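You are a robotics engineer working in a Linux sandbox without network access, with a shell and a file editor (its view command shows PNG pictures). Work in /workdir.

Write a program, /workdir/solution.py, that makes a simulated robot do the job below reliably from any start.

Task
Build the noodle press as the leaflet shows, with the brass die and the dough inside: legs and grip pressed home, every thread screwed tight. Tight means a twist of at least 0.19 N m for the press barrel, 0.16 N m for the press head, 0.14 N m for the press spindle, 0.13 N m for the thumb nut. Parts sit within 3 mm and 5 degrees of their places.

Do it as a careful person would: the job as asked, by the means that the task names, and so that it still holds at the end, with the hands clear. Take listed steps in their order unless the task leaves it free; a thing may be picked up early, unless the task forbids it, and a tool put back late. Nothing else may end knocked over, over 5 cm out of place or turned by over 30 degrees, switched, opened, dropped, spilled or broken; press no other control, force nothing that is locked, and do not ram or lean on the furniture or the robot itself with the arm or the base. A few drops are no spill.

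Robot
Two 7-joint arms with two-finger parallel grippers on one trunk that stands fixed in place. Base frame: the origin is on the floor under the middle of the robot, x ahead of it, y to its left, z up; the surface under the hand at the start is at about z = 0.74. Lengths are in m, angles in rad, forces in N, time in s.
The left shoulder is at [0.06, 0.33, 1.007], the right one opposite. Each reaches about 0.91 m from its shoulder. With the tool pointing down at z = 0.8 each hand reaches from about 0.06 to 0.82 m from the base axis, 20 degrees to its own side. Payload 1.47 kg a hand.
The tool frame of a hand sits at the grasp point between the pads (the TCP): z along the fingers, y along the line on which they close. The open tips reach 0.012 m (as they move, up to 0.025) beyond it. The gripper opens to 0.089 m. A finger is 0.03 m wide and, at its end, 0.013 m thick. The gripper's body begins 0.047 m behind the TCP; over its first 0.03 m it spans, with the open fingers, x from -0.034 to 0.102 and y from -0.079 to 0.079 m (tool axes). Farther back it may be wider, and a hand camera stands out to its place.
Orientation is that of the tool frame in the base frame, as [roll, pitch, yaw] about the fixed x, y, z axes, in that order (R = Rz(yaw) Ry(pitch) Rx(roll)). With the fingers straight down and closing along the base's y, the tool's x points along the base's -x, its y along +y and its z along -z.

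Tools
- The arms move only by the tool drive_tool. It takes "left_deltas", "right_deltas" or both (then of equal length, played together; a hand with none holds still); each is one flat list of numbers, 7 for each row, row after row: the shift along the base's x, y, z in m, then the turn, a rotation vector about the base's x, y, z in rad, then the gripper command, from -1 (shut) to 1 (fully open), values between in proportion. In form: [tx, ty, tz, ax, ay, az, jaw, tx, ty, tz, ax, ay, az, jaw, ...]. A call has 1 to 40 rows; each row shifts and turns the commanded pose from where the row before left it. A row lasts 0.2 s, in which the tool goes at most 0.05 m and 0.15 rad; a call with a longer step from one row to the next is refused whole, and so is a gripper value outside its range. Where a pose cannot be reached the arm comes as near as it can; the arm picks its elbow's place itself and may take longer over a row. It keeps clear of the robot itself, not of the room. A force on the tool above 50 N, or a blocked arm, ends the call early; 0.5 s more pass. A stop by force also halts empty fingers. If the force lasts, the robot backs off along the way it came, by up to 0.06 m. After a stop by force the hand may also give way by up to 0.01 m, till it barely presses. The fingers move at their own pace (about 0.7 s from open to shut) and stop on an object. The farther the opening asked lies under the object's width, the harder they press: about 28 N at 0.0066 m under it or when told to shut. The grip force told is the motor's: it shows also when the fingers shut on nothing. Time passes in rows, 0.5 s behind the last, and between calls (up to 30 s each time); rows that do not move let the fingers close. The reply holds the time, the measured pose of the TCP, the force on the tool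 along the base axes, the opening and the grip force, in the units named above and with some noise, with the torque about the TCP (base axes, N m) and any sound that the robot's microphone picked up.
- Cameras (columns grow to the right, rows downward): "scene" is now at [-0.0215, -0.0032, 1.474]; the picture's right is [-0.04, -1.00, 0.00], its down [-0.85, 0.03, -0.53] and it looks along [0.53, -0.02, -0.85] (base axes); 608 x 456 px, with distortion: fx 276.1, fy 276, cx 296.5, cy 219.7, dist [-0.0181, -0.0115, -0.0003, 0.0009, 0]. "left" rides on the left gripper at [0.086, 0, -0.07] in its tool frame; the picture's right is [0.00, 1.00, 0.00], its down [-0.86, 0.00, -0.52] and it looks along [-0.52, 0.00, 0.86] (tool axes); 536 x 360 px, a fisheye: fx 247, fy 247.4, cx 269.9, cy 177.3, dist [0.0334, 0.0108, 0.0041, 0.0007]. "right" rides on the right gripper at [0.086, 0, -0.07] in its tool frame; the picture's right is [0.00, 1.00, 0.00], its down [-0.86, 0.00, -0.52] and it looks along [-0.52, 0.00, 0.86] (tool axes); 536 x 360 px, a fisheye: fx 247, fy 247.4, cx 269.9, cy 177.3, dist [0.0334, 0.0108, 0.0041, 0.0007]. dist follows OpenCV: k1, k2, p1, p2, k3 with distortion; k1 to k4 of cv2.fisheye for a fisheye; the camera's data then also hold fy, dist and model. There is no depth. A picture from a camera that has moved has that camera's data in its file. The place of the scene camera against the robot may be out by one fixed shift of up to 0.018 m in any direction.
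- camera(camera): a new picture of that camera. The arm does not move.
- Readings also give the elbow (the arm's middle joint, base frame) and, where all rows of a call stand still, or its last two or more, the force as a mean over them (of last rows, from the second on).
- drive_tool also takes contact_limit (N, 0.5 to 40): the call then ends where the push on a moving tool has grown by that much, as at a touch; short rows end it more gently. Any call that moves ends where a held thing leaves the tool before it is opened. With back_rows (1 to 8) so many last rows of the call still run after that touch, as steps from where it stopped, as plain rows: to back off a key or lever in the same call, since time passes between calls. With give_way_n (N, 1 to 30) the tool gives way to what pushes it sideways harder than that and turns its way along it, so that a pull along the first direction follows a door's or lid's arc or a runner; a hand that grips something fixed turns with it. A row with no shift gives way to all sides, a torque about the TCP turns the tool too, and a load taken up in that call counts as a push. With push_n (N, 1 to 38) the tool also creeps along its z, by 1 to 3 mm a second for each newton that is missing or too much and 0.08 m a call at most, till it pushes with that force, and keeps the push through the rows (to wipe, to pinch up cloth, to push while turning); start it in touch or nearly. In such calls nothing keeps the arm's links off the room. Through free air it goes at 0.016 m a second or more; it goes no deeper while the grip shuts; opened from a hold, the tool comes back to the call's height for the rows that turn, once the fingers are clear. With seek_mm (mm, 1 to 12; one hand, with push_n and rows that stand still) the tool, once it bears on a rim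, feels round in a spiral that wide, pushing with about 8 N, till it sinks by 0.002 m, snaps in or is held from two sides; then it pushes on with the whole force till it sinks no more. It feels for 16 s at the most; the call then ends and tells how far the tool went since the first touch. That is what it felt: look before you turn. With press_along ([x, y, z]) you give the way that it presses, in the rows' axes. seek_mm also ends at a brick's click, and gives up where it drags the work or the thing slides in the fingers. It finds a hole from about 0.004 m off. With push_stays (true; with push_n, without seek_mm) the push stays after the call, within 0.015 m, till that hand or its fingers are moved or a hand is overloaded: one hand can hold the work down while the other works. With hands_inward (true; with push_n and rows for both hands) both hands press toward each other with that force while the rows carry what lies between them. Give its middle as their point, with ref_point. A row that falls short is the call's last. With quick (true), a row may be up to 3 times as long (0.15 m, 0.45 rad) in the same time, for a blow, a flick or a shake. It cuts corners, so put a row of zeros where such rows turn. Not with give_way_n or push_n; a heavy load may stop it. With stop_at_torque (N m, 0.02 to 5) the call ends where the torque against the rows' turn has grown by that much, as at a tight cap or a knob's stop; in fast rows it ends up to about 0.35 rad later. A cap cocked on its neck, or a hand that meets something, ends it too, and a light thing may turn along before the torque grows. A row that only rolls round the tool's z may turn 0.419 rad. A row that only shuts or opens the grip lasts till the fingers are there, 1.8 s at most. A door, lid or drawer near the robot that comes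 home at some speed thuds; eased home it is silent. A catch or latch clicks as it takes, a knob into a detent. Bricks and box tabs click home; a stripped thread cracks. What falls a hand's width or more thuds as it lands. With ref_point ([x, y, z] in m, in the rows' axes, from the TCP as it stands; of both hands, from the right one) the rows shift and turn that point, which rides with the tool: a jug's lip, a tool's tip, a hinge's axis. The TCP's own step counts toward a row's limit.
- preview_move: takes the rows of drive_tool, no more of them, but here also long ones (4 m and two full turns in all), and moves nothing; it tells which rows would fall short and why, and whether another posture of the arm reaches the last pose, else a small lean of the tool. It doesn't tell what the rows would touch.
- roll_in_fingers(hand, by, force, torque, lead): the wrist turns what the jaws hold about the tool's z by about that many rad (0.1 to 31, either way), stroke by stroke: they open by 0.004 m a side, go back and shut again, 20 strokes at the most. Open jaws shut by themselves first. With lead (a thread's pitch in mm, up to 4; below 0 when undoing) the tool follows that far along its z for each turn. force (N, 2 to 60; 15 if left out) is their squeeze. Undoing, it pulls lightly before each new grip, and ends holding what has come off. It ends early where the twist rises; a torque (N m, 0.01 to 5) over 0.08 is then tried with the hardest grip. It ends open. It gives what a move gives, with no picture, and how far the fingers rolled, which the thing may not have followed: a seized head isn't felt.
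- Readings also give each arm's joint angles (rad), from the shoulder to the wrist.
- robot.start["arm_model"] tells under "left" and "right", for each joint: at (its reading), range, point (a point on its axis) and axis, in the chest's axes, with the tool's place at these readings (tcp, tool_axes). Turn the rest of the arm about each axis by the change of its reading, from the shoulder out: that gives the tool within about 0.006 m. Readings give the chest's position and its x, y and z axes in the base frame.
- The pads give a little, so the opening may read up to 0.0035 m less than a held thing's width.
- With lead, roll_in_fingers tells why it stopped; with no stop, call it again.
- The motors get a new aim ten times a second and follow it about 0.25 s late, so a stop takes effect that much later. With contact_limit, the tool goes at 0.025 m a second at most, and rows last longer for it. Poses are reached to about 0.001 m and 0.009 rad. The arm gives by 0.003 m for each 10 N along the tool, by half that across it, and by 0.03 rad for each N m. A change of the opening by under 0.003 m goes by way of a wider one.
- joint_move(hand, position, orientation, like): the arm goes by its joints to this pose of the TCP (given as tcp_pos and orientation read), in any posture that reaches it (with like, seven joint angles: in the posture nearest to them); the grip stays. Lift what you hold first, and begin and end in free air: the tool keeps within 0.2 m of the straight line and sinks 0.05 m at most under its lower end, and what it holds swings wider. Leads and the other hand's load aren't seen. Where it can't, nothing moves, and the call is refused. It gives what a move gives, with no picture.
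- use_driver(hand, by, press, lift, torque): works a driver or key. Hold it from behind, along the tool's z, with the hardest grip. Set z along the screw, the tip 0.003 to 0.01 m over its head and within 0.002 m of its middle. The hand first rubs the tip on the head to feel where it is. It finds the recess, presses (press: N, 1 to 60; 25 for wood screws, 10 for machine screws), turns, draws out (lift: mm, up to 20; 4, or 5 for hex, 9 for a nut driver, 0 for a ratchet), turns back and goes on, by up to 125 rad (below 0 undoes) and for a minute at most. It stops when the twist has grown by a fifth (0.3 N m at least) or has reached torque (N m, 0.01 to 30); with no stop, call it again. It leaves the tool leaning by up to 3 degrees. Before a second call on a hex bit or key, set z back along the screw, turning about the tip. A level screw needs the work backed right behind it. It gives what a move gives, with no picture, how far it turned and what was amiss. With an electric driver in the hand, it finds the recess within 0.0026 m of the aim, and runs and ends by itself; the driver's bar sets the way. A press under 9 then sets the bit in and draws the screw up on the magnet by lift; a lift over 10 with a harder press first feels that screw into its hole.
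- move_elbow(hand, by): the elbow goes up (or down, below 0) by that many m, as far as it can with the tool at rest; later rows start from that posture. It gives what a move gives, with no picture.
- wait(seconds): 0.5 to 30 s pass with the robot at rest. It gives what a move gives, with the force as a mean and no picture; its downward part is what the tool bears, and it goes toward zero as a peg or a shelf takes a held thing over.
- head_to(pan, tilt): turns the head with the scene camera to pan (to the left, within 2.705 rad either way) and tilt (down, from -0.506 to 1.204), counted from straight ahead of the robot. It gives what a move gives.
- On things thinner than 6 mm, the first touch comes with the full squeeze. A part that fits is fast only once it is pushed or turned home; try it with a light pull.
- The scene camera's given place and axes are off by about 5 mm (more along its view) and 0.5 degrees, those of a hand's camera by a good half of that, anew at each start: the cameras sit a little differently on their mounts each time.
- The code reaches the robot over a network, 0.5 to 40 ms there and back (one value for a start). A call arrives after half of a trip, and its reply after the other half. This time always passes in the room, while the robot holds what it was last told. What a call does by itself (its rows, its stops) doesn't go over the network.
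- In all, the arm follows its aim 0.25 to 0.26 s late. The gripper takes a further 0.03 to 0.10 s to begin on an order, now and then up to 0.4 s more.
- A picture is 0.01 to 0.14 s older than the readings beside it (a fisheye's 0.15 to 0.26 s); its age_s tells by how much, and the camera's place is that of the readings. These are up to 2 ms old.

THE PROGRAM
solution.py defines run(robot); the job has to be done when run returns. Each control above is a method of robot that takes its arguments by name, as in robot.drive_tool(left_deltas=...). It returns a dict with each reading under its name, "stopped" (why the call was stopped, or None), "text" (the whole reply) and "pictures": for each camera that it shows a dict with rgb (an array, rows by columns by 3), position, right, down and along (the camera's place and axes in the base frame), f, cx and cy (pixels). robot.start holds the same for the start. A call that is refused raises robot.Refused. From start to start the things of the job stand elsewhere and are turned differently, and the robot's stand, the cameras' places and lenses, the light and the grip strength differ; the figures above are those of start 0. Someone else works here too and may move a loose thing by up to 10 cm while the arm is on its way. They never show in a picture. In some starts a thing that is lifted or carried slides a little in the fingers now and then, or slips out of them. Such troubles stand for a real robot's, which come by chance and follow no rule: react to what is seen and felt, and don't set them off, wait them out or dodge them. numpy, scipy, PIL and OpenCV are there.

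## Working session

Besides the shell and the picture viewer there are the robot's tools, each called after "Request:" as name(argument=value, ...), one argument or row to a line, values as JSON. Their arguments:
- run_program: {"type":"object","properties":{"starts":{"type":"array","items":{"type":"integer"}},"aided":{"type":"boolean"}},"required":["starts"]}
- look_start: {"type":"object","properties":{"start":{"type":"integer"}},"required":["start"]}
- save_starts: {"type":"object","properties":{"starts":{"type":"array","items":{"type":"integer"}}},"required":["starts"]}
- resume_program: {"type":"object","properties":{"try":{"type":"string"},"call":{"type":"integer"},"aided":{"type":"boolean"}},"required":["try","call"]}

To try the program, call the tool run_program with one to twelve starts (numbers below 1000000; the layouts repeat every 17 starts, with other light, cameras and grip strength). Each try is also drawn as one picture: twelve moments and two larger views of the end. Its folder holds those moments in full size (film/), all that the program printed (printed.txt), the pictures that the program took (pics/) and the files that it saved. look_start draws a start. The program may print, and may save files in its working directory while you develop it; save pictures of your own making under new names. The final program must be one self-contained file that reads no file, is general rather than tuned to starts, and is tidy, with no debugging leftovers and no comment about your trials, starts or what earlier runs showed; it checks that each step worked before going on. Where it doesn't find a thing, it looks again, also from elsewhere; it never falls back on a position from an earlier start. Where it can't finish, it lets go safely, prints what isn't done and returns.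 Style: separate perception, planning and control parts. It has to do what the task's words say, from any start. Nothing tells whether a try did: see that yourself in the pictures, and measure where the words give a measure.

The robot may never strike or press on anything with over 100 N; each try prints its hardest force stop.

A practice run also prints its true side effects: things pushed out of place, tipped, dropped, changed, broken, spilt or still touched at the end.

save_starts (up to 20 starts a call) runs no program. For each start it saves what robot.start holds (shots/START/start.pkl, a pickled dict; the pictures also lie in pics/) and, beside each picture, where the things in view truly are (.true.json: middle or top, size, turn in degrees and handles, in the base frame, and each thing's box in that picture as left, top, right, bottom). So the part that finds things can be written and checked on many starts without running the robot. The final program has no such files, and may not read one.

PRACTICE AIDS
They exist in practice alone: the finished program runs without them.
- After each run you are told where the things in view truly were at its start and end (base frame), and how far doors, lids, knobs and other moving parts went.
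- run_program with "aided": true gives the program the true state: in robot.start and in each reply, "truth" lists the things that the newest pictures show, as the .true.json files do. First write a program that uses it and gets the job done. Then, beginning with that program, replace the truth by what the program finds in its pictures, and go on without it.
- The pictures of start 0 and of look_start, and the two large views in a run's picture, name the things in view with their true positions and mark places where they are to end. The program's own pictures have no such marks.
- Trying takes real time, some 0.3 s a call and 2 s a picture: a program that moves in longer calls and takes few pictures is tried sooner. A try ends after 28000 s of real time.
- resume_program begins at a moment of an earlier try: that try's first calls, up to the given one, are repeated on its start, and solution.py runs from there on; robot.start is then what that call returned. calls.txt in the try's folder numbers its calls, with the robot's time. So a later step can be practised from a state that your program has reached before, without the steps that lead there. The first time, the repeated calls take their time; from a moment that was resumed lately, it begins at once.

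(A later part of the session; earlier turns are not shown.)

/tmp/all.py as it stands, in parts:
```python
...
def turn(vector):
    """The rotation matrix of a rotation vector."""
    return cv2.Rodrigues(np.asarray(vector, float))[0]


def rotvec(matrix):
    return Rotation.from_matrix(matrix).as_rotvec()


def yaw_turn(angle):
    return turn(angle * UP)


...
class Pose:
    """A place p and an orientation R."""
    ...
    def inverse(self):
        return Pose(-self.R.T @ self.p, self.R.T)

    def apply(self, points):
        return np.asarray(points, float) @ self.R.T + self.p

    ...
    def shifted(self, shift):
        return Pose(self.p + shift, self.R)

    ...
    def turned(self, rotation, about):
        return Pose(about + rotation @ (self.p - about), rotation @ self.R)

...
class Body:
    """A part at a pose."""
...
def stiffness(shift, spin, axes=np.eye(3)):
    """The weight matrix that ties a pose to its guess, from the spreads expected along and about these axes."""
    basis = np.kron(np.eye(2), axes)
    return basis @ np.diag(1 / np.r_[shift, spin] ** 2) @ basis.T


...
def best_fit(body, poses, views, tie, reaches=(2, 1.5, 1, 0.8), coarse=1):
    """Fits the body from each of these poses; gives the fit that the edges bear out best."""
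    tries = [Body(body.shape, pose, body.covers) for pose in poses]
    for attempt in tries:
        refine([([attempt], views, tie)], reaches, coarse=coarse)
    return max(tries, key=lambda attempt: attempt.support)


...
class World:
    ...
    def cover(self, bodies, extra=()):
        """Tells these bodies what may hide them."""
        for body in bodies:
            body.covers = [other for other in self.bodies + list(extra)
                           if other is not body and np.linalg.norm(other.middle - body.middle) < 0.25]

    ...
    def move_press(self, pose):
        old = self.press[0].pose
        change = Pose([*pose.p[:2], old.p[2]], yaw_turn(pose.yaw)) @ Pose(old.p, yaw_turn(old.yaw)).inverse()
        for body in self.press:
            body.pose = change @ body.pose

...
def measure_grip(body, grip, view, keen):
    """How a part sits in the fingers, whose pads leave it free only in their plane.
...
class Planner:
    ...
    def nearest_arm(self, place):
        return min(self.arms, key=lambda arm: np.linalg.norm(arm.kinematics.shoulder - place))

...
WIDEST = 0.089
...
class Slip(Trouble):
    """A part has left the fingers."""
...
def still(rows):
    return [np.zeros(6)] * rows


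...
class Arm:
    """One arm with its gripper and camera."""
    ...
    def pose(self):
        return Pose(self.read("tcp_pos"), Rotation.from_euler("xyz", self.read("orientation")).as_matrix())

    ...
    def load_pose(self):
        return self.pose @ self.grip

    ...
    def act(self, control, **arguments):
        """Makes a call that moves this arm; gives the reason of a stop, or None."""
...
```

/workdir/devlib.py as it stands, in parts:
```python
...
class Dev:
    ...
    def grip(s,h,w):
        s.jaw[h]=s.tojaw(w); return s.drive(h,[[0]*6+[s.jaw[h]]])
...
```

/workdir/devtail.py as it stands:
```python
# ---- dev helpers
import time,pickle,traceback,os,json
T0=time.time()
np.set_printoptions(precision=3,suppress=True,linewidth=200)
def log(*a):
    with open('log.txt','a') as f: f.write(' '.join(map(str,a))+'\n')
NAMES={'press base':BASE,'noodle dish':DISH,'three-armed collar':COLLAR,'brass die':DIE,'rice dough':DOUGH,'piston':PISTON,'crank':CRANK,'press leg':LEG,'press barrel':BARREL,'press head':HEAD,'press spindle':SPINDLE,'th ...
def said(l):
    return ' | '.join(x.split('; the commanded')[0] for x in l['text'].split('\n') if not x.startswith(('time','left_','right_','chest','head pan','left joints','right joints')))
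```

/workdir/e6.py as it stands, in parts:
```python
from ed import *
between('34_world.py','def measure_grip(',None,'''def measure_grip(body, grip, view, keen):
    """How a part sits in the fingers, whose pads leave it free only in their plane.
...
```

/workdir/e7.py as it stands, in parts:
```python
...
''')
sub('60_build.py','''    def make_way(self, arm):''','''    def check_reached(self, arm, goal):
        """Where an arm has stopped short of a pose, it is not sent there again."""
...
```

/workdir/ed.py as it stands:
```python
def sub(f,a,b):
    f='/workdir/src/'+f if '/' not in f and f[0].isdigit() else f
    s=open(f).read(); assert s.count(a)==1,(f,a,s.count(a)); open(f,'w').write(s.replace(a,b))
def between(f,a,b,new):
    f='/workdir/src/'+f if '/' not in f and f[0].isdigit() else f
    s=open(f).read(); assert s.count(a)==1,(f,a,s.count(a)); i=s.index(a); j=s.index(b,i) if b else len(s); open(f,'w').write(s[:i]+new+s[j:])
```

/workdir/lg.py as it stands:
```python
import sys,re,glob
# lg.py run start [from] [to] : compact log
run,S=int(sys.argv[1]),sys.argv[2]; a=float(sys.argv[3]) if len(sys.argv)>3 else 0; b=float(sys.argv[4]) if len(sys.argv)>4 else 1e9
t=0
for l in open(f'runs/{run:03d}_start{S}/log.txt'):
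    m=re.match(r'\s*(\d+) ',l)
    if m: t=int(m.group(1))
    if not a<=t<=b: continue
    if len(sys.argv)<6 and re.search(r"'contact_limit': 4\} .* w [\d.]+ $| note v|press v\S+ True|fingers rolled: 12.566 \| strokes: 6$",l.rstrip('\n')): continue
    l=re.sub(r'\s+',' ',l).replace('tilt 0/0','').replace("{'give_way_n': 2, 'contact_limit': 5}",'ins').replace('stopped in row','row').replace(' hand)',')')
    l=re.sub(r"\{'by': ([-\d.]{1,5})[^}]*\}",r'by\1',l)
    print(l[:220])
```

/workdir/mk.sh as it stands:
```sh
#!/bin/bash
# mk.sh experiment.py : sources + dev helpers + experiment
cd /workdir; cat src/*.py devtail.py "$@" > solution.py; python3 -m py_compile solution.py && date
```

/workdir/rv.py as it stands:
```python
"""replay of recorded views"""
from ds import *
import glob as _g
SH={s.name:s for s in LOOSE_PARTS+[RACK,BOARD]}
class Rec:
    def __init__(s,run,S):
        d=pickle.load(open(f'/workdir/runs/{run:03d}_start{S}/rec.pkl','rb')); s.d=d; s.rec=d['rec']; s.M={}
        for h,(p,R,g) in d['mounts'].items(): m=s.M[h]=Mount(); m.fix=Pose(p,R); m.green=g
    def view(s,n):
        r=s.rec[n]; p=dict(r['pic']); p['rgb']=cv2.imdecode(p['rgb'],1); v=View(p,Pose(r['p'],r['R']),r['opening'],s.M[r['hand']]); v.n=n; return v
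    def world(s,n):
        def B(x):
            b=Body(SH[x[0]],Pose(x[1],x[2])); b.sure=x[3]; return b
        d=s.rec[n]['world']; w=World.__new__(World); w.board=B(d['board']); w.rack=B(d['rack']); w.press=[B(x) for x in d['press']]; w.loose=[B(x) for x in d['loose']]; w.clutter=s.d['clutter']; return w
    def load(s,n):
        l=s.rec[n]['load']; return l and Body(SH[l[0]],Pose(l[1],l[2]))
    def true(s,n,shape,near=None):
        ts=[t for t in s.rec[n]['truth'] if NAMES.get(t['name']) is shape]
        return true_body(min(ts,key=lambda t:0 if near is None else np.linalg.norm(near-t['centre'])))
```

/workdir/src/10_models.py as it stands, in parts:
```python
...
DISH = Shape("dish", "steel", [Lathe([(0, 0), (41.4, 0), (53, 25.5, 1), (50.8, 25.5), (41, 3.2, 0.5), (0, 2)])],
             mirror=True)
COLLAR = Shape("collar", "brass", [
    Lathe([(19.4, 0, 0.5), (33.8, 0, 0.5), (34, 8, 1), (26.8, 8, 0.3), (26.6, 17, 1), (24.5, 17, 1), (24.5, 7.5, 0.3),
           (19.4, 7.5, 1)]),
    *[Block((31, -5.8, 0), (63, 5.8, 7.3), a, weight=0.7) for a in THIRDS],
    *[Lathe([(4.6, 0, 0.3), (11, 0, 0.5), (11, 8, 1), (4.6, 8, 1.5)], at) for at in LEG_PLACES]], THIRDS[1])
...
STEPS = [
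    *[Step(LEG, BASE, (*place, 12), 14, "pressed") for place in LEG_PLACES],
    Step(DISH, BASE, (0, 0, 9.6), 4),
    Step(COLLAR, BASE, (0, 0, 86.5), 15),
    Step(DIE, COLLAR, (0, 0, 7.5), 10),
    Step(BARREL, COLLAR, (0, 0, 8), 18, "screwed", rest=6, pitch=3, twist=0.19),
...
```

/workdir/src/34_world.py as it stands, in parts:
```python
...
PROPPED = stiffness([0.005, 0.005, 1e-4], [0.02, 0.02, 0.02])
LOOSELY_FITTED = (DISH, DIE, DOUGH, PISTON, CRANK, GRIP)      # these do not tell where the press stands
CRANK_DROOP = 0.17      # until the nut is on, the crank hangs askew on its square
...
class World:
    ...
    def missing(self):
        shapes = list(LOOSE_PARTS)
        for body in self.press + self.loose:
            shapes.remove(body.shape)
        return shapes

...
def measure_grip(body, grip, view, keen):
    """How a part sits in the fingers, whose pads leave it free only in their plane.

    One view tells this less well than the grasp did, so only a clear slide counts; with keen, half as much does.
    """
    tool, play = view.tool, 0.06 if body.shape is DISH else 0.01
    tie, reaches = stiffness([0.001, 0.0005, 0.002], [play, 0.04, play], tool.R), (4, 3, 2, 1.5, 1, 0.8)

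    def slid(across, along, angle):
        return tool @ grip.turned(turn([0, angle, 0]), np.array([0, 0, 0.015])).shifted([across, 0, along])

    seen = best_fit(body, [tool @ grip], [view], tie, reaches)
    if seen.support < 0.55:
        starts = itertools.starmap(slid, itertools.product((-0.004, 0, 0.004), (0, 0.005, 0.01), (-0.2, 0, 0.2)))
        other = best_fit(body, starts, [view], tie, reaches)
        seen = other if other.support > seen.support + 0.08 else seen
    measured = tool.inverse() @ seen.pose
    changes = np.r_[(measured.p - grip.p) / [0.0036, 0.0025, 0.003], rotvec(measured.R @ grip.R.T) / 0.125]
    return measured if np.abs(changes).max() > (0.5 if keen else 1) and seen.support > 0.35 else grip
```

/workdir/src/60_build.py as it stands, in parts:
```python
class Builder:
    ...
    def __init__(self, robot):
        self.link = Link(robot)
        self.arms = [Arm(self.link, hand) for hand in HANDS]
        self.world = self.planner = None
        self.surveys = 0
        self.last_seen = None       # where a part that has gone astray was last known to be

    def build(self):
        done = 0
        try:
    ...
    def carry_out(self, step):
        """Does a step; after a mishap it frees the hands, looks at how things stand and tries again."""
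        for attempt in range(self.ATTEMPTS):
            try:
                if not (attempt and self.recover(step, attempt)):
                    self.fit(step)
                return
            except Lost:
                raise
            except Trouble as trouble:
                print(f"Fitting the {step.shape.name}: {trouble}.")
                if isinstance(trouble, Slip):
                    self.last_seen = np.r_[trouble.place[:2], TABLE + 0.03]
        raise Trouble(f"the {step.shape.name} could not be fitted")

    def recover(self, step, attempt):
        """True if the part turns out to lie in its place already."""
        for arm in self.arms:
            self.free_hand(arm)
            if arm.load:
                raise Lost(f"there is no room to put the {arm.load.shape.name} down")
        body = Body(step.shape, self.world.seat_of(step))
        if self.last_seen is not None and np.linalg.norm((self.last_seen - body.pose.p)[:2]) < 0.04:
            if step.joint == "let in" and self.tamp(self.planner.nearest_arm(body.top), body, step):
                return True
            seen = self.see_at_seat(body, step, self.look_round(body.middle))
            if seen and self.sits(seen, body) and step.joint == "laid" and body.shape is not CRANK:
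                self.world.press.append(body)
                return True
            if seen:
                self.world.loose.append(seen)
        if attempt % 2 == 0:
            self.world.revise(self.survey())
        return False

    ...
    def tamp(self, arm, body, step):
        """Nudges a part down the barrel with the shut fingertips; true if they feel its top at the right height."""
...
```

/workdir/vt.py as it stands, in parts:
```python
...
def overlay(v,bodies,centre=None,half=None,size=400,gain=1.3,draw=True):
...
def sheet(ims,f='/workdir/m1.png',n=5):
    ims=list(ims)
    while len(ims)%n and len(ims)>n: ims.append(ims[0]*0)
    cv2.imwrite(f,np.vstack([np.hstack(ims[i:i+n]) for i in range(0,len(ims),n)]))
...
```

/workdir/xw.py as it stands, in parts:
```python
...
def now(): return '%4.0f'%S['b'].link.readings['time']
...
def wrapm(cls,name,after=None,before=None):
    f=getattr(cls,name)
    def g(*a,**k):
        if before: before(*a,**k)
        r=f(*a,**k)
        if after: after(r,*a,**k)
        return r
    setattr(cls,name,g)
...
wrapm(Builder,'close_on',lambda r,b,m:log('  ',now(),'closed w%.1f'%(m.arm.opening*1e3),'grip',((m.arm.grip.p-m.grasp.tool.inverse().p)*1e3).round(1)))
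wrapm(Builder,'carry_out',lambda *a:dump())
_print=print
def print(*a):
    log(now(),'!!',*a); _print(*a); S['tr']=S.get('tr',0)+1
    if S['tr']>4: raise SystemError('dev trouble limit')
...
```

View /workdir/runs/027_start39/film.png

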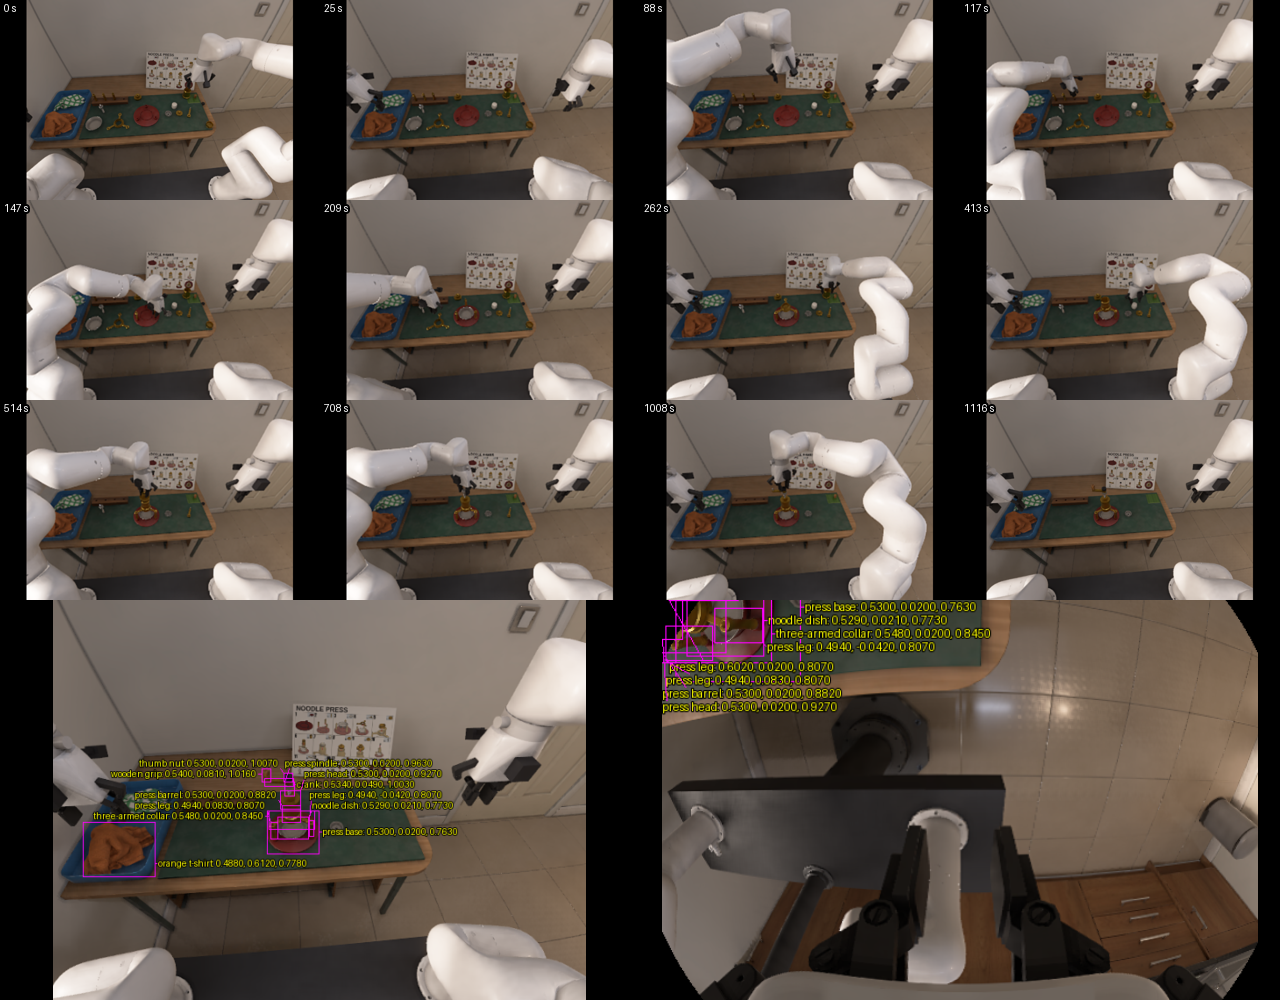

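```bash
cd /workdir; python3 lg.py 27 39 250 325; echo ...; python3 lg.py 27 39 465 520; echo ...; python3 lg.py 27 39 585 665; echo; python3 lg.py 27 42 415 470; grep -n -A3 -B3 "^ *1[34][0-9]\b" runs/027_start39/calls.txt | cut -c1-150 | head -30
```

```text
 251 #130 drive r ins p [0.5304, 0.0202, 0.8778] F [1.0, 0.5, 0.2] w 0.0467 row 10 (right): touch 
 253 fitted v35 brass die s0.82 shown 180 dz0.5 tilt1 err[0.4 0.7 0.5] tilt 1/0 
 253 #133 == barrel right final c-1.2 lean0 depth0 aside0 [ 0.695 -0.306 0.787] -> [0.53 0.021 0.851] real 533 
 258 confirm v36 barrel True s0.78 err[0.3 1.2 0.5]  
 264 closed w54.7 grip [0.2 0. 0.5] 
 269 #142 drive r {} p [0.5884, -0.0447, 0.9481] F [-1.6, 2.2, 0.3] w 0.0 heard: thud | row 15 (right): the held thing left the tool 
 269 !! Fitting the barrel: the barrel slipped out of the fingers. 
 286 FIND v37,38,39 ['barrel'] -> 1 
 barrel s0.75 [ 0.653 -0.161 0.787] sure err[0.8 1.1 0.5]  
 299 confirm v40,41,42 dough True s0.70 err[ 0.6 0.6 -0. ]  
 299 FIND v40,41,42 ['barrel'] -> 1 
 barrel s0.71 [ 0.652 -0.161 0.787] sure err[0.3 0.5 0.5]  
 299 #159 == barrel right final c-1.2 lean0 depth0 aside0 [ 0.652 -0.161 0.787] -> [0.53 0.021 0.851] real 614 
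 307 confirm v43 barrel True s0.73 err[-0.2 0.9 0.5]  
 312 closed w54.9 grip [-0.5 0. -0.6] 
 317 held v44 s0.73 [ 1.1 -0.1 -0.5] [-0.3 -0.4 -0. ] nom err[-0.4 -0.2 -0.2]  
 321 #171 drive r ins p [0.531, 0.0212, 0.914] F [0.0, -0.9, -5.8] w 0.0549 row 11 (right): touch 
...
 468 #218 drive r {'contact_limit': 5} p [0.5304, 0.0209, 0.9403] F [0.5, 0.5, 0.2] w 0.0 row 13 (right): touch 
 470 #220 == head left final c-0.8 lean0 depth0 aside0 [0.709 0.087 0.768] -> [0.53 0.021 0.915] real 970 
 480 confirm v50 head True s0.77 err[0.6 0.1 0.6]  
 484 closed w31.7 grip [-0.1 0. -0. ] 
 485 !! Fitting the head: the head slipped out of the fingers. 
 486 #230 drive l {} p [0.7096, 0.0866, 0.8228] F [0.0, -0.2, -0.2] w 0.0002 row 1 (left): the held thing left the tool 
 499 FIND v51,52,53 ['head'] -> 1 
 head s0.66 [0.711 0.085 0.768] sure err[-0.3 -1. 0.6]  
 499 #238 == head left final c-0.8 lean0 depth0 aside0 [0.711 0.085 0.768] -> [0.53 0.021 0.915] real 1018 
 505 confirm v54 head True s0.77 err[ 0.4 -0.6 0.6]  
 509 closed w31.8 grip [-0.7 0. 0.4] 
 514 held v55 s0.63 [-0.2 -0.2 2.1] [-0. 1.1 -0. ] nom err[ 0.4 -0.3 0.9]  
 517 #249 drive l ins p [0.5317, 0.0194, 0.9592] F [-0.1, -1.0, -2.6] w 0.0318 row 7 (left): touch 
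...
 587 #252 roll_ l by0.6 p [0.5308, 0.0196, 0.9526] F [0.1, -0.1, -0.7] w 0.0484 fingers rolled: 0.0 | strokes: 2 | stopped: the twist at the wrist rose to the torque asked for 
 590 fitted v56 head s0.76 shown 206 dz-1.4 tilt1 err[ 0.3 0.2 -1.2] tilt 1/0 
 590 #255 == spindle left final c-1.2 lean0 depth0 aside0 [0.581 0.332 0.796] -> [0.53 0.02 0.929] real 1224 
 595 confirm v57 spindle True s0.72 err[0.2 0.4 0.5]  dyaw -5.5 
 601 closed w27.5 grip [-0.2 0. 0.5] 
 602 !! Fitting the spindle: the spindle slipped out of the fingers. 
 613 FIND v58,59,60 ['spindle'] -> 1 
 spindle s0.61 [0.547 0.281 0.762] err[0.6 0.1 0.5] tilt 81/82 dyaw -14.6 
 613 #270 == spindle left final c0.8 lean45 depth6 aside0 [0.547 0.281 0.762] -> [0.53 0.02 0.929] real 1284 
 628 confirm v61 spindle True s0.51 err[-1.1 -1.9 0.5] tilt 81/82 dyaw -14.6 
 633 closed w28.0 grip [0. 0. 0.2] 
 642 held v62 s0.64 [-1.2 0.5 0.2] [-0.2 -0.9 -0.8] nom err[0.6 0.1 2.4] tilt 0/1 dyaw -10.3 
 646 #281 drive l ins p [0.5188, 0.0275, 1.0058] F [-0.3, -0.1, 0.1] w 0.028 row 13 (left): touch 
 648 #283 == spindle left RELAY c-1.2 lean0 depth0 aside0 [0.53 0.02 0.975] -> [0.53 0.02 0.929] real 1344 
 654 confirm v63 spindle True s0.66 err[ 1. -0.8 2. ]  dyaw -16.2 
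 659 closed w28.2 grip [-0.1 0. -0.6] 

 421 #173 drive r {'contact_limit': 5} p [0.4813, 0.0711, 0.9122] F [-0.4, 0.2, 0.9] w 0.0001 row 13 (right): touch 
 423 #175 == piston right final c1.1 lean0 depth0 aside0 [ 0.585 -0.097 0.764] -> [0.48 0.072 0.903] real 974 
 430 confirm v41 piston True s0.73 err[ 0.7 1.2 -0. ]  
 433 closed w15.9 grip [-0.5 0. 0.2] 
 434 !! Fitting the piston: the piston slipped out of the fingers. 
 435 #184 drive r {} p [0.5881, -0.0966, 0.8236] F [-0.7, 0.4, 0.4] w 0.0 row 1 (right): the held thing left the tool 
 447 FIND v42,43,44 ['piston'] -> 1 
 piston s0.59 [ 0.586 -0.096 0.764] sure err[-0.2 1.1 -0. ]  
 447 #192 == piston right final c1.1 lean0 depth0 aside0 [ 0.586 -0.096 0.764] -> [0.48 0.072 0.903] real 1014 
 454 confirm v45 piston True s0.73 err[ 0.3 1.3 -0. ]  
 458 closed w15.8 grip [-0.1 0. 0.7] 
 463 held v46 s0.69 [ 0.1 -1. -0.6] [ 0.3 -0.8 -0. ] nom err[ 0.7 0.2 -0.1] tilt 0/1 
 467 #203 drive r ins p [0.4816, 0.0702, 0.9471] F [0.2, 0.0, -2.2] w 0.0158 
127-127 247.1 s drive_tool
128-128 247.2 s camera
129-129 248.3 s drive_tool
130:130 250.9 s drive_tool
131:131 251.9 s drive_tool
132:132 253.0 s drive_tool
133:133 253.1 s camera
134:134 255.2 s drive_tool
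135:135 256.9 s joint_move
136:136 258.5 s drive_tool
137:137 258.5 s camera
138:138 259.4 s drive_tool
139:139 262.4 s drive_tool
140:140 264.1 s drive_tool
141:141 265.3 s drive_tool
142:142 269.3 s drive_tool
143:143 272.6 s joint_move
144:144 274.1 s drive_tool
145:145 274.2 s camera
146:146 275.9 s drive_tool
147:147 278.9 s joint_move
148:148 280.1 s drive_tool
149:149 280.1 s camera
150-150 281.5 s drive_tool
151-151 284.5 s joint_move
152-152 285.6 s drive_tool
```

```bash
cd /workdir; export OMP_NUM_THREADS=1 OPENBLAS_NUM_THREADS=1
cat > g7.py <<'E'
from rv import *
ims=[]
for run,S in ((27,46),(25,19),(26,27),(27,42)):
    R=Rec(run,S)
    n=[i for i,r in enumerate(R.rec) if r['load'] and r['load'][0]=='piston'][0]
    v=R.view(n); b=R.load(n); R.world(n).cover([b]); tool=v.tool
    tie=stiffness([0.001, 0.0005, 0.002], [0.01, 0.04, 0.01], tool.R)
    f=best_fit(b,[b.pose],[v],tie,(4,3,2,1.5,1,0.8)); g=best_fit(b,[b.pose],[v],tie,(1.5,1,0.8))
    for x in f,g: print(S,'s%.2f'%x.support,(tool.R.T@(x.middle-b.middle)*1e3).round(1),np.degrees(tool.R.T@rotvec(x.pose.R@b.pose.R.T)).round(1),end=' | ')
    print()
    ims+= [overlay(v,[b],size=400),overlay(v,[f],size=400)]
sheet(ims,n=4)
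E
python3 g7.py
```

```text
46 s0.69 [-0.6 -0.6  1.5] [-0.2  7.8  0. ] | 46 s0.74 [-0.4 -0.5  0.8] [ 0.2  0.2 -0. ] | 
19 s0.68 [-1.3  0.1  1.5] [-0.7  7.7  0. ] | 19 s0.81 [-1.   0.2  0.7] [ 0.4  0.7 -0. ] | 
27 s0.65 [-0.2 -0.7  2.4] [-0.8 11.3 -0. ] | 27 s0.60 [ 0.4 -0.5  1.1] [ 0.3  1.7 -0. ] | 
42 s0.69 [ 0.3 -0.9 -0.6] [ 0.3 -0.8 -0. ] | 42 s0.72 [ 0.2 -0.8 -0.6] [ 0.  -1.8  0. ] | 
```

View /workdir/m1.png

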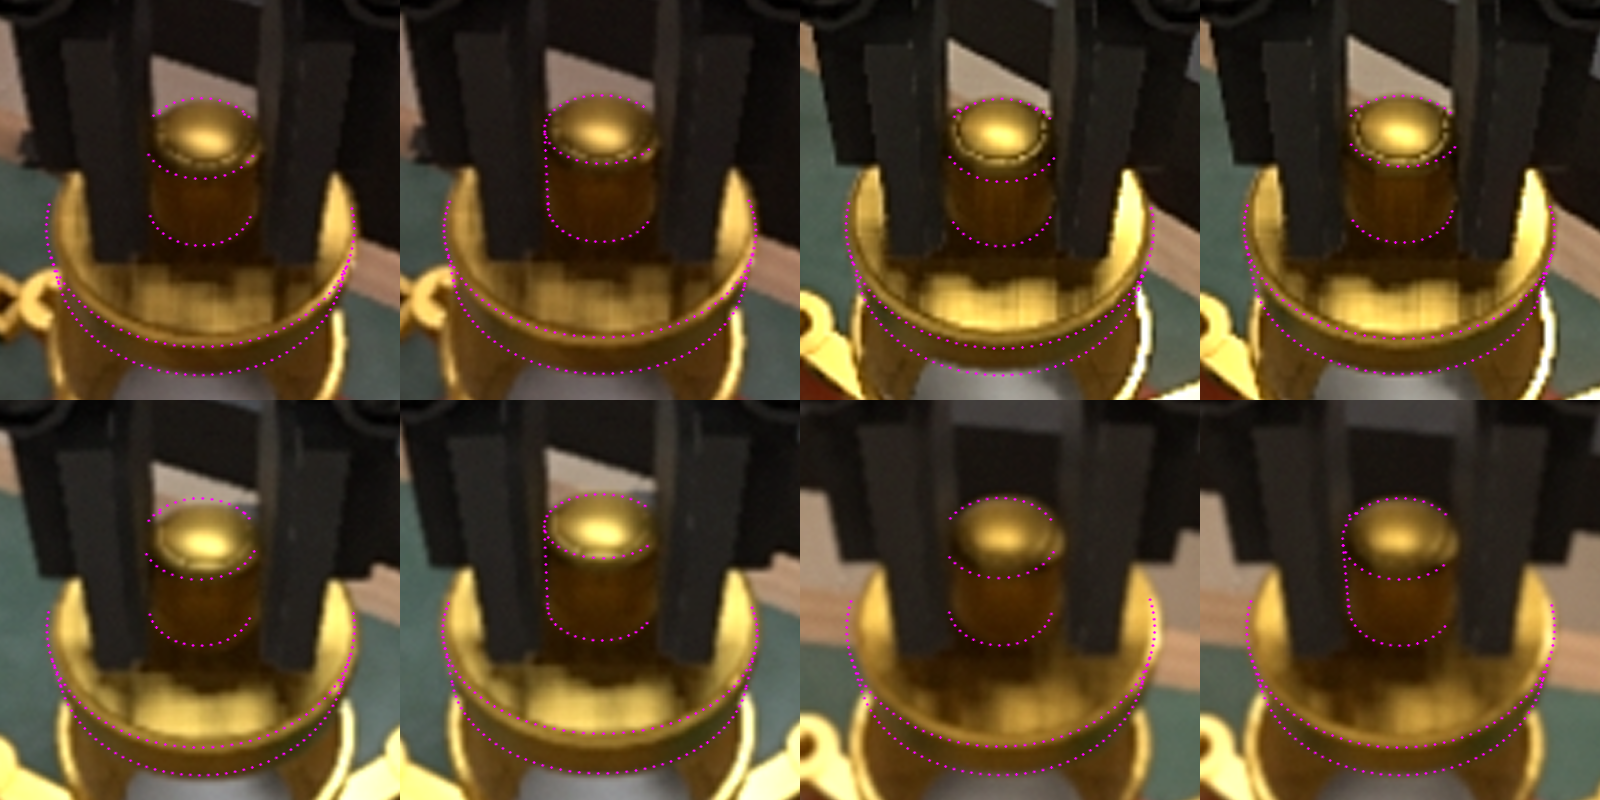

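```bash
cd /workdir; export OMP_NUM_THREADS=1 OPENBLAS_NUM_THREADS=1
cat > g11.py <<'E'
from rv import *
from multiprocessing import Pool
import glob
def new(body, grip, view, keen, margin=0.08):
    tool, play = view.tool, 0.06 if body.shape is DISH else 0.01
    tie = stiffness([0.001, 0.0005, 0.002], [play, 0.04, play], tool.R)
    def slid(across, along, angle):
        return tool @ grip.turned(turn([0, angle, 0]), np.array([0, 0, 0.015])).shifted([across, 0, along])
    seen = best_fit(body, [tool @ grip], [view], tie, (1.5, 1, 0.8))
    slides = itertools.product((-0.004, 0, 0.004), (0, 0.005, 0.01), (-0.2, 0, 0.2)) if seen.support < 0.55 else [(0, 0, 0)]
    other = best_fit(body, itertools.starmap(slid, slides), [view], tie, (4, 3, 2, 1.5, 1, 0.8))
    s=(seen.support,other.support)
    seen = other if other.support > seen.support + margin else seen
    measured = tool.inverse() @ seen.pose
    changes = np.r_[(measured.p - grip.p) / [0.0036, 0.0025, 0.003], rotvec(measured.R @ grip.R.T) / 0.125]
    return measured if np.abs(changes).max() > (0.5 if keen else 1) and seen.support > 0.35 else grip, s
def job(a):
    R=Rec(*a); out=[]
    for n,r in enumerate(R.rec):
        if r['load'] and 'bring_over' in r['where']:
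            v=R.view(n); b=R.load(n); w=R.world(n); w.cover([b]); grip=v.tool.inverse()@b.pose
            t=R.true(n,b.shape,b.middle)
            def err(g):
                x=Body(b.shape,v.tool@g); return (v.tool.R.T@(x.pose.apply((b.shape.low+b.shape.high)/2)-t.t['centre'])*1e3).round(1), round(math.degrees(x.pose.tilt))
            o=measure_grip(b,grip,v,b.shape is DISH); g,s=new(b,grip,v,b.shape is DISH)
            e=err(grip)
            if o is not grip or g is not grip or (np.abs(e[0]).max()>2.5 and b.shape is not COLLAR) or abs(e[1]-t.t['tilt'])>4:
                out.append((b.shape.name,a,n,'true tilt',t.t['tilt'],'nom',*e,'old',*(err(o) if o is not grip else '-'),'new',*(err(g) if g is not grip else '-'),'%.2f %.2f'%s))
    return out
jobs=[(int(d[5:8]),int(d.split('start')[1])) for d in glob.glob('runs/02[4-7]_start*') if glob.glob(d+'/rec.pkl')]
with Pool(2) as p: res=sum(p.map(job,jobs),[])
for r in sorted(res,key=lambda r:r[:3]): print(*r)
E
time python3 g11.py
```

```text
collar (26, 34) 36 true tilt 6 nom [ 27.  -17.4  -1.4] 0 old [ 23.6 -17.7  -3.2] 12 new [ 23.6 -17.7  -3.2] 12 0.37 0.48
dish (25, 18) 28 true tilt 3 nom [-2.2 -0.9 -1.4] 0 old [-0.3 -0.1  0.4] 2 new [-0.1 -0.   0.2] 2 0.31 0.85
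dish (25, 20) 28 true tilt 2 nom [ 0.4 -0.6 -0.2] 0 old [-0.1  0.3  0.3] 2 new [-0.1  0.3  0.3] 2 0.58 0.81
dish (25, 21) 28 true tilt 3 nom [ 1.1 -1.2 -1.3] 0 old [ 0.   0.  -0.1] 3 new [ 0.   0.  -0.1] 3 0.39 0.80
dish (25, 23) 31 true tilt 3 nom [-1.7 -0.9 -0.5] 0 old [-1.3 -0.2  1.6] 2 new [-0.  -0.3  1.3] 3 0.37 0.82
dish (25, 26) 28 true tilt 3 nom [ 0.7 -0.9 -0.3] 0 old [-0.7 -0.9  1.4] 2 new - 0.49 0.80
dish (25, 30) 28 true tilt 3 nom [-0.6 -0.8 -0.9] 0 old [-0.1  0.   0.5] 3 new [0.  0.  0.4] 3 0.41 0.82
dish (25, 31) 28 true tilt 2 nom [-2.2 -0.2 -0.7] 0 old [-1.4 -0.   1. ] 2 new - 0.49 0.82
dish (26, 28) 28 true tilt 2 nom [ 0.2 -0.3 -0.4] 0 old [-1.2 -0.5  2.2] 2 new [-1.4 -0.8  2.7] 2 0.44 0.74
dish (26, 29) 28 true tilt 3 nom [ 0.1 -0.5 -0.9] 0 old [-0.3  0.8 -0.1] 3 new [-0.3  0.8 -0.1] 3 0.39 0.84
dish (26, 32) 32 true tilt 3 nom [-0.1 -0.6 -1.5] 0 old [-0.1  0.2  0.2] 2 new - 0.41 0.80
dish (26, 34) 28 true tilt 3 nom [-0.2 -1.1 -4. ] 0 old [-0.5  0.4  0.3] 3 new [-0.3  0.4  0.2] 3 0.30 0.85
dish (26, 50) 28 true tilt 3 nom [ 0.6 -1.4 -1.8] 0 old [ 0.3 -0.7  1.1] 3 new [ 0.3 -0.7  1.1] 3 0.37 0.80
dish (27, 39) 28 true tilt 3 nom [ 0.2 -1.3 -0.8] 0 old [-0.2 -1.3  1.9] 2 new [-0.2 -1.3  1.9] 2 0.41 0.77
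dish (27, 45) 28 true tilt 2 nom [ 0.1 -0.1 -0.8] 0 old [-0.5 -0.1  1.3] 2 new [-0.5 -0.1  1.3] 2 0.51 0.80
dish (27, 46) 28 true tilt 3 nom [-1.2 -0.8 -1.5] 0 old [ 0.   0.2 -0.1] 3 new [ 0.1  0.3 -0.2] 3 0.40 0.84
dish (27, 47) 28 true tilt 3 nom [ 0.1 -0.3 -0.8] 0 old [ 0.3  0.6 -0.3] 3 new [ 0.4  0.7 -0.5] 3 0.38 0.81
dish (27, 51) 28 true tilt 3 nom [-0.1 -1.7 -1. ] 0 old [-0.6 -0.9  1.1] 2 new [-0.4 -0.8  0.8] 2 0.46 0.78
dish (27, 53) 28 true tilt 3 nom [-0.1 -1.  -1.3] 0 old [-0.7 -0.9  1.4] 3 new [-0.4 -0.6  0.9] 3 0.45 0.83
piston (25, 19) 42 true tilt 1 nom [ 1.3 -0.2 -0.2] 0 old [ 0.  -0.1  1.3] 8 new - 0.81 0.68
piston (26, 27) 52 true tilt 2 nom [0.2 0.1 0. ] 0 old [-0.  -0.6  2.4] 11 new - 0.60 0.65
piston (26, 29) 46 true tilt 0 nom [ 0.1 -0.  -0.1] 0 old [-0.3 -0.4  1.1] 7 new - 0.79 0.70
piston (27, 46) 42 true tilt 0 nom [ 1.2 -0.3  0.2] 0 old [ 0.6 -0.9  1.7] 8 new - 0.74 0.69
spindle (26, 34) 56 true tilt 0 nom [-0.7 -0.1 -1.4] 0 old - new [ 1.7 -0.3 -1.3] 4 0.61 0.62
thumb nut (25, 19) 59 true tilt 1 nom [2.1 0.4 0.1] 0 old - new [-1.8  0.6  3.3] 11 0.31 0.73
thumb nut (25, 23) 83 true tilt 0 nom [-73.6 292.2 -26.2] 0 old - new - 0.04 0.09
thumb nut (27, 51) 63 true tilt 0 nom [ 1.2 -0.3  0.1] 0 old - new [-2.2  0.6  2.3] 2 0.52 0.67
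real	0m32.603s
user	0m55.095s
sys	0m4.006s
```

```bash
cd /workdir; export OMP_NUM_THREADS=1 OPENBLAS_NUM_THREADS=1
python3 - <<'E'
from ed import *
between('34_world.py','''    tie, reaches = stiffness([0.001, 0.0005, 0.002]''','''    measured = tool.inverse()''','''    tie = stiffness([0.001, 0.0005, 0.002], [play, 0.04, play], tool.R)

    def slid(across, along, angle):
        return tool @ grip.turned(turn([0, angle, 0]), np.array([0, 0, 0.015])).shifted([across, 0, along])

    seen = best_fit(body, [tool @ grip], [view], tie, (1.5, 1, 0.8))
    for slides in [(0, 0, 0)], itertools.product((-0.004, 0, 0.004), (0, 0.005, 0.01), (-0.2, 0, 0.2)):
        other = best_fit(body, itertools.starmap(slid, slides), [view], tie, (4, 3, 2, 1.5, 1, 0.8))
        seen = other if other.support > seen.support + 0.08 else seen
        if seen.support > 0.55:
            break
''')
sub('60_build.py','''        if self.last_seen is not None and np.linalg.norm((self.last_seen - body.pose.p)[:2]) < 0.04:
            if step.joint == "let in" and self.tamp(self.planner.nearest_arm(body.top), body, step):
                return True
''','''        astray = self.last_seen is not None and step.shape in self.world.missing()
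        if astray and np.linalg.norm((self.last_seen - body.pose.p)[:2]) < 0.04:
            if step.joint == "let in" and self.tamp(self.planner.nearest_arm(body.top), body, step):
                return True
''')
sub('60_build.py','''        for attempt in range(self.ATTEMPTS):
            try:
''','''        self.last_seen = None
        for attempt in range(self.ATTEMPTS):
            try:
''')
E
sed -i 's/g,s=new(b,grip,v,b.shape is DISH)/g,s=o,(0,0)/' g11.py; python3 g11.py | grep -v ^dish; grep -h -B1 -A1 "slipped" runs/02[0-7]_start*/log.txt | grep -E "left the tool|closed" | cut -c1-170
```

```text
collar (26, 34) 36 true tilt 6 nom [ 27.  -17.4  -1.4] 0 old [ 23.6 -17.7  -3.2] 12 new [ 23.6 -17.7  -3.2] 12 0.00 0.00
spindle (26, 34) 56 true tilt 0 nom [-0.7 -0.1 -1.4] 0 old [ 1.7 -0.3 -1.3] 4 new [ 1.7 -0.3 -1.3] 4 0.00 0.00
thumb nut (25, 23) 83 true tilt 0 nom [-73.6 292.2 -26.2] 0 old - new - 0.00 0.00
       818 #278 drive l {} p [0.3721, 0.22, 0.9593] F [-0.3, 0.6, 0.7] w 0.0003 stopped in row 8 (left hand): the held thing left the tool
      1001 #396 drive r {} p [0.5922, -0.1891, 1.0559] F [0.3, 2.6, 0.3] w 0.0002 heard: thud | stopped in row 23 (right hand): the held thing left the tool
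       463 #209 drive r {} p [0.558, -0.2031, 0.8222] F [-0.4, -0.3, 0.3] w 0.0 stopped in row 3 (right hand): the held thing left the tool
       464 #210 drive r {} p [0.5577, -0.2033, 0.8221] F [-0.6, -0.5, 0.4] w 0.0 stopped in row 1 (right hand): the held thing left the tool
       455 #198 drive r {} p [0.4137, -0.3958, 0.9793] F [0.8, 2.6, -0.4] w 0.0 heard: thud | stopped in row 10 (right hand): the held thing left the tool
       269 #142 drive r {} p [0.5884, -0.0447, 0.9481] F [-1.6, 2.2, 0.3] w 0.0 heard: thud | stopped in row 15 (right hand): the held thing left the tool
    484 closed w31.7 grip [-0.1  0.  -0. ]
       486 #230 drive l {} p [0.7096, 0.0866, 0.8228] F [0.0, -0.2, -0.2] w 0.0002 stopped in row 1 (left hand): the held thing left the tool
    601 closed w27.5 grip [-0.2  0.   0.5]
    433 closed w15.9 grip [-0.5  0.   0.2]
       435 #184 drive r {} p [0.5881, -0.0966, 0.8236] F [-0.7, 0.4, 0.4] w 0.0 stopped in row 1 (right hand): the held thing left the tool
```

```bash
cd /workdir; export OMP_NUM_THREADS=1 OPENBLAS_NUM_THREADS=1
python3 - <<'E'
from ed import *
sub('34_world.py','''    seen = best_fit(body, [tool @ grip], [view], tie, (1.5, 1, 0.8))
''','''    seen = best_fit(body, [tool @ grip], [view], AS_GRASPED, (1.5, 1, 0.8))
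''')
sub('34_world.py','''LOOSELY_FITTED =''','''AS_GRASPED = stiffness([0.001] * 3, [0.01] * 3)
LOOSELY_FITTED =''')
E
python3 g11.py | grep -v ^dish; python3 lg.py 26 34 228 280
```

```text
collar (26, 34) 36 true tilt 6 nom [ 27.  -17.4  -1.4] 0 old [ 23.6 -17.7  -3.2] 12 new [ 23.6 -17.7  -3.2] 12 0.00 0.00
spindle (26, 34) 56 true tilt 0 nom [-0.7 -0.1 -1.4] 0 old [ 1.3 -0.3 -1.6] 2 new [ 1.3 -0.3 -1.6] 2 0.00 0.00
thumb nut (25, 23) 83 true tilt 0 nom [-73.6 292.2 -26.2] 0 old - new - 0.00 0.00
 228 FIND v31,32,33 ['collar'] -> 1 
 collar s0.56 [0.466 0.226 0.758] sure err[-0.3 0. 0.5]  dyaw -5.2 
 228 #114 == collar left final c-0.7 lean0 depth0 aside0 [0.466 0.226 0.758] -> [ 0.43 -0.03 0.837] real 522 
 234 confirm v34 collar True s0.56 err[-0.1 0.6 0.5]  dyaw -5.0 
 239 closed w54.5 grip [1.2 0. 0. ] 
 244 held v35 s0.52 [ 0. -0.1 -0.5] [-0.4 0.3 -0.7] nom err[ 0.3 -0.5 0.3] tilt 0/1 dyaw -5.8 
 247 #125 drive l ins p [0.4294, -0.029, 0.883] F [1.0, 0.1, -2.0] w 0.0545 row 6 (left): touch 
 258 #126 drive l {'push_n': 8, 'seek_mm': 3, 'press_along': [0, 0, -1]} p [0.4314, -0.0248, 0.8779] F [1.3, -1.2, -1.5] w 0.0545 the left tool went since the first touch: [0.0018, 0.0044, -0.0046] | row 4 (left): it san
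 260 held v36 s0.48 [-1.1 -0. -0.4] [-0.5 12.1 -1.4] nom err[ 0.1 -0.2 1.4] tilt 0/6 dyaw -5.8 SLID err[-0.4 0.7 1.8] tilt 12/6 dyaw -3.9 
 264 #131 drive l ins p [0.4335, -0.0357, 0.8857] F [-0.5, -0.3, -2.1] w 0.0545 row 4 (left): touch 
 275 #132 drive l {'push_n': 8, 'seek_mm': 3, 'press_along': [0, 0, -1]} p [0.4306, -0.0318, 0.8689] F [0.7, -0.6, -2.2] w 0.0541 the left tool went since the first touch: [-0.0034, 0.0041, -0.0159] | row 4 (left): it sa
 277 fitted v37 collar s0.61 shown 480 dz-0.1 tilt0 err[ 0.6 -0.5 -0.1]  dyaw -5.2 
 277 #135 == brass die right final c0.9 lean0 depth0 aside0 [ 0.592 -0.306 0.759] -> [ 0.43 -0.03 0.844] real 628 
```

```bash
cd /workdir; export OMP_NUM_THREADS=1 OPENBLAS_NUM_THREADS=1
cat > xi.py <<'E'
# ---- fault injection (development only)
S['limit']=2600
def plan_faults():
    n=int(os.getcwd().split('start')[-1]); rng=np.random.default_rng(n)
    S['rng']=rng; S['drops']=set(int(i) for i in rng.choice(14,4,replace=False)); S['fake']=int(rng.integers(0,14)) if n%3==0 else -1; S['tr']=-10
    log('faults',[STEPS[i].shape.name for i in sorted(S['drops'])],S['fake'])
def before_step(b,step):
    if 'rng' not in S: plan_faults()
    S['step']=STEPS.index(step)
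wrapm(Builder,'carry_out',None,before_step)
def after_take(r,b,move,step):
    if S['step']==S['fake']:
        S['fake']=-1; p=b.world.press[0].pose; a=S['rng'].uniform(0,6.28)
        b.world.move_press(Pose(p.p+0.04*np.array([math.cos(a),math.sin(a),0]),yaw_turn(p.yaw+0.3))); log(now(),'!! FAKE press shift')
wrapm(Builder,'take',after_take)
_drive=Arm.drive
def drive(self,steps,**o):
    if self.load and not o and len(steps)>10 and S.get('step') in S.get('drops',()) and any(f.name=='move' for f in traceback.extract_stack()):
        S['drops'].discard(S['step']); k=int(S['rng'].integers(2,max(3,len(steps)-5)))
        while k>30: _drive(self,steps[:20]); steps=steps[20:]; k-=20
        jaw=2*min(WIDEST,self.grasp.width+0.02)/WIDEST-1
        rows=[float(x) for i,s in enumerate(steps[:k+4]) for x in (*s,-1 if i<k else jaw)]
        name,self.load=self.load.shape.name,None
        self.act('drive_tool',**{self.hand+'_deltas':rows}); self.asked=0.0; _drive(self,still(1)); log(now(),'!! INJECTED drop',name,k,len(steps),self.pose.p)
        raise Slip(name,self.load_pose.p)
    return _drive(self,steps,**o)
Arm.drive=drive
E
./mk.sh xw.py xi.py
```

```text
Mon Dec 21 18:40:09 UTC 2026
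```

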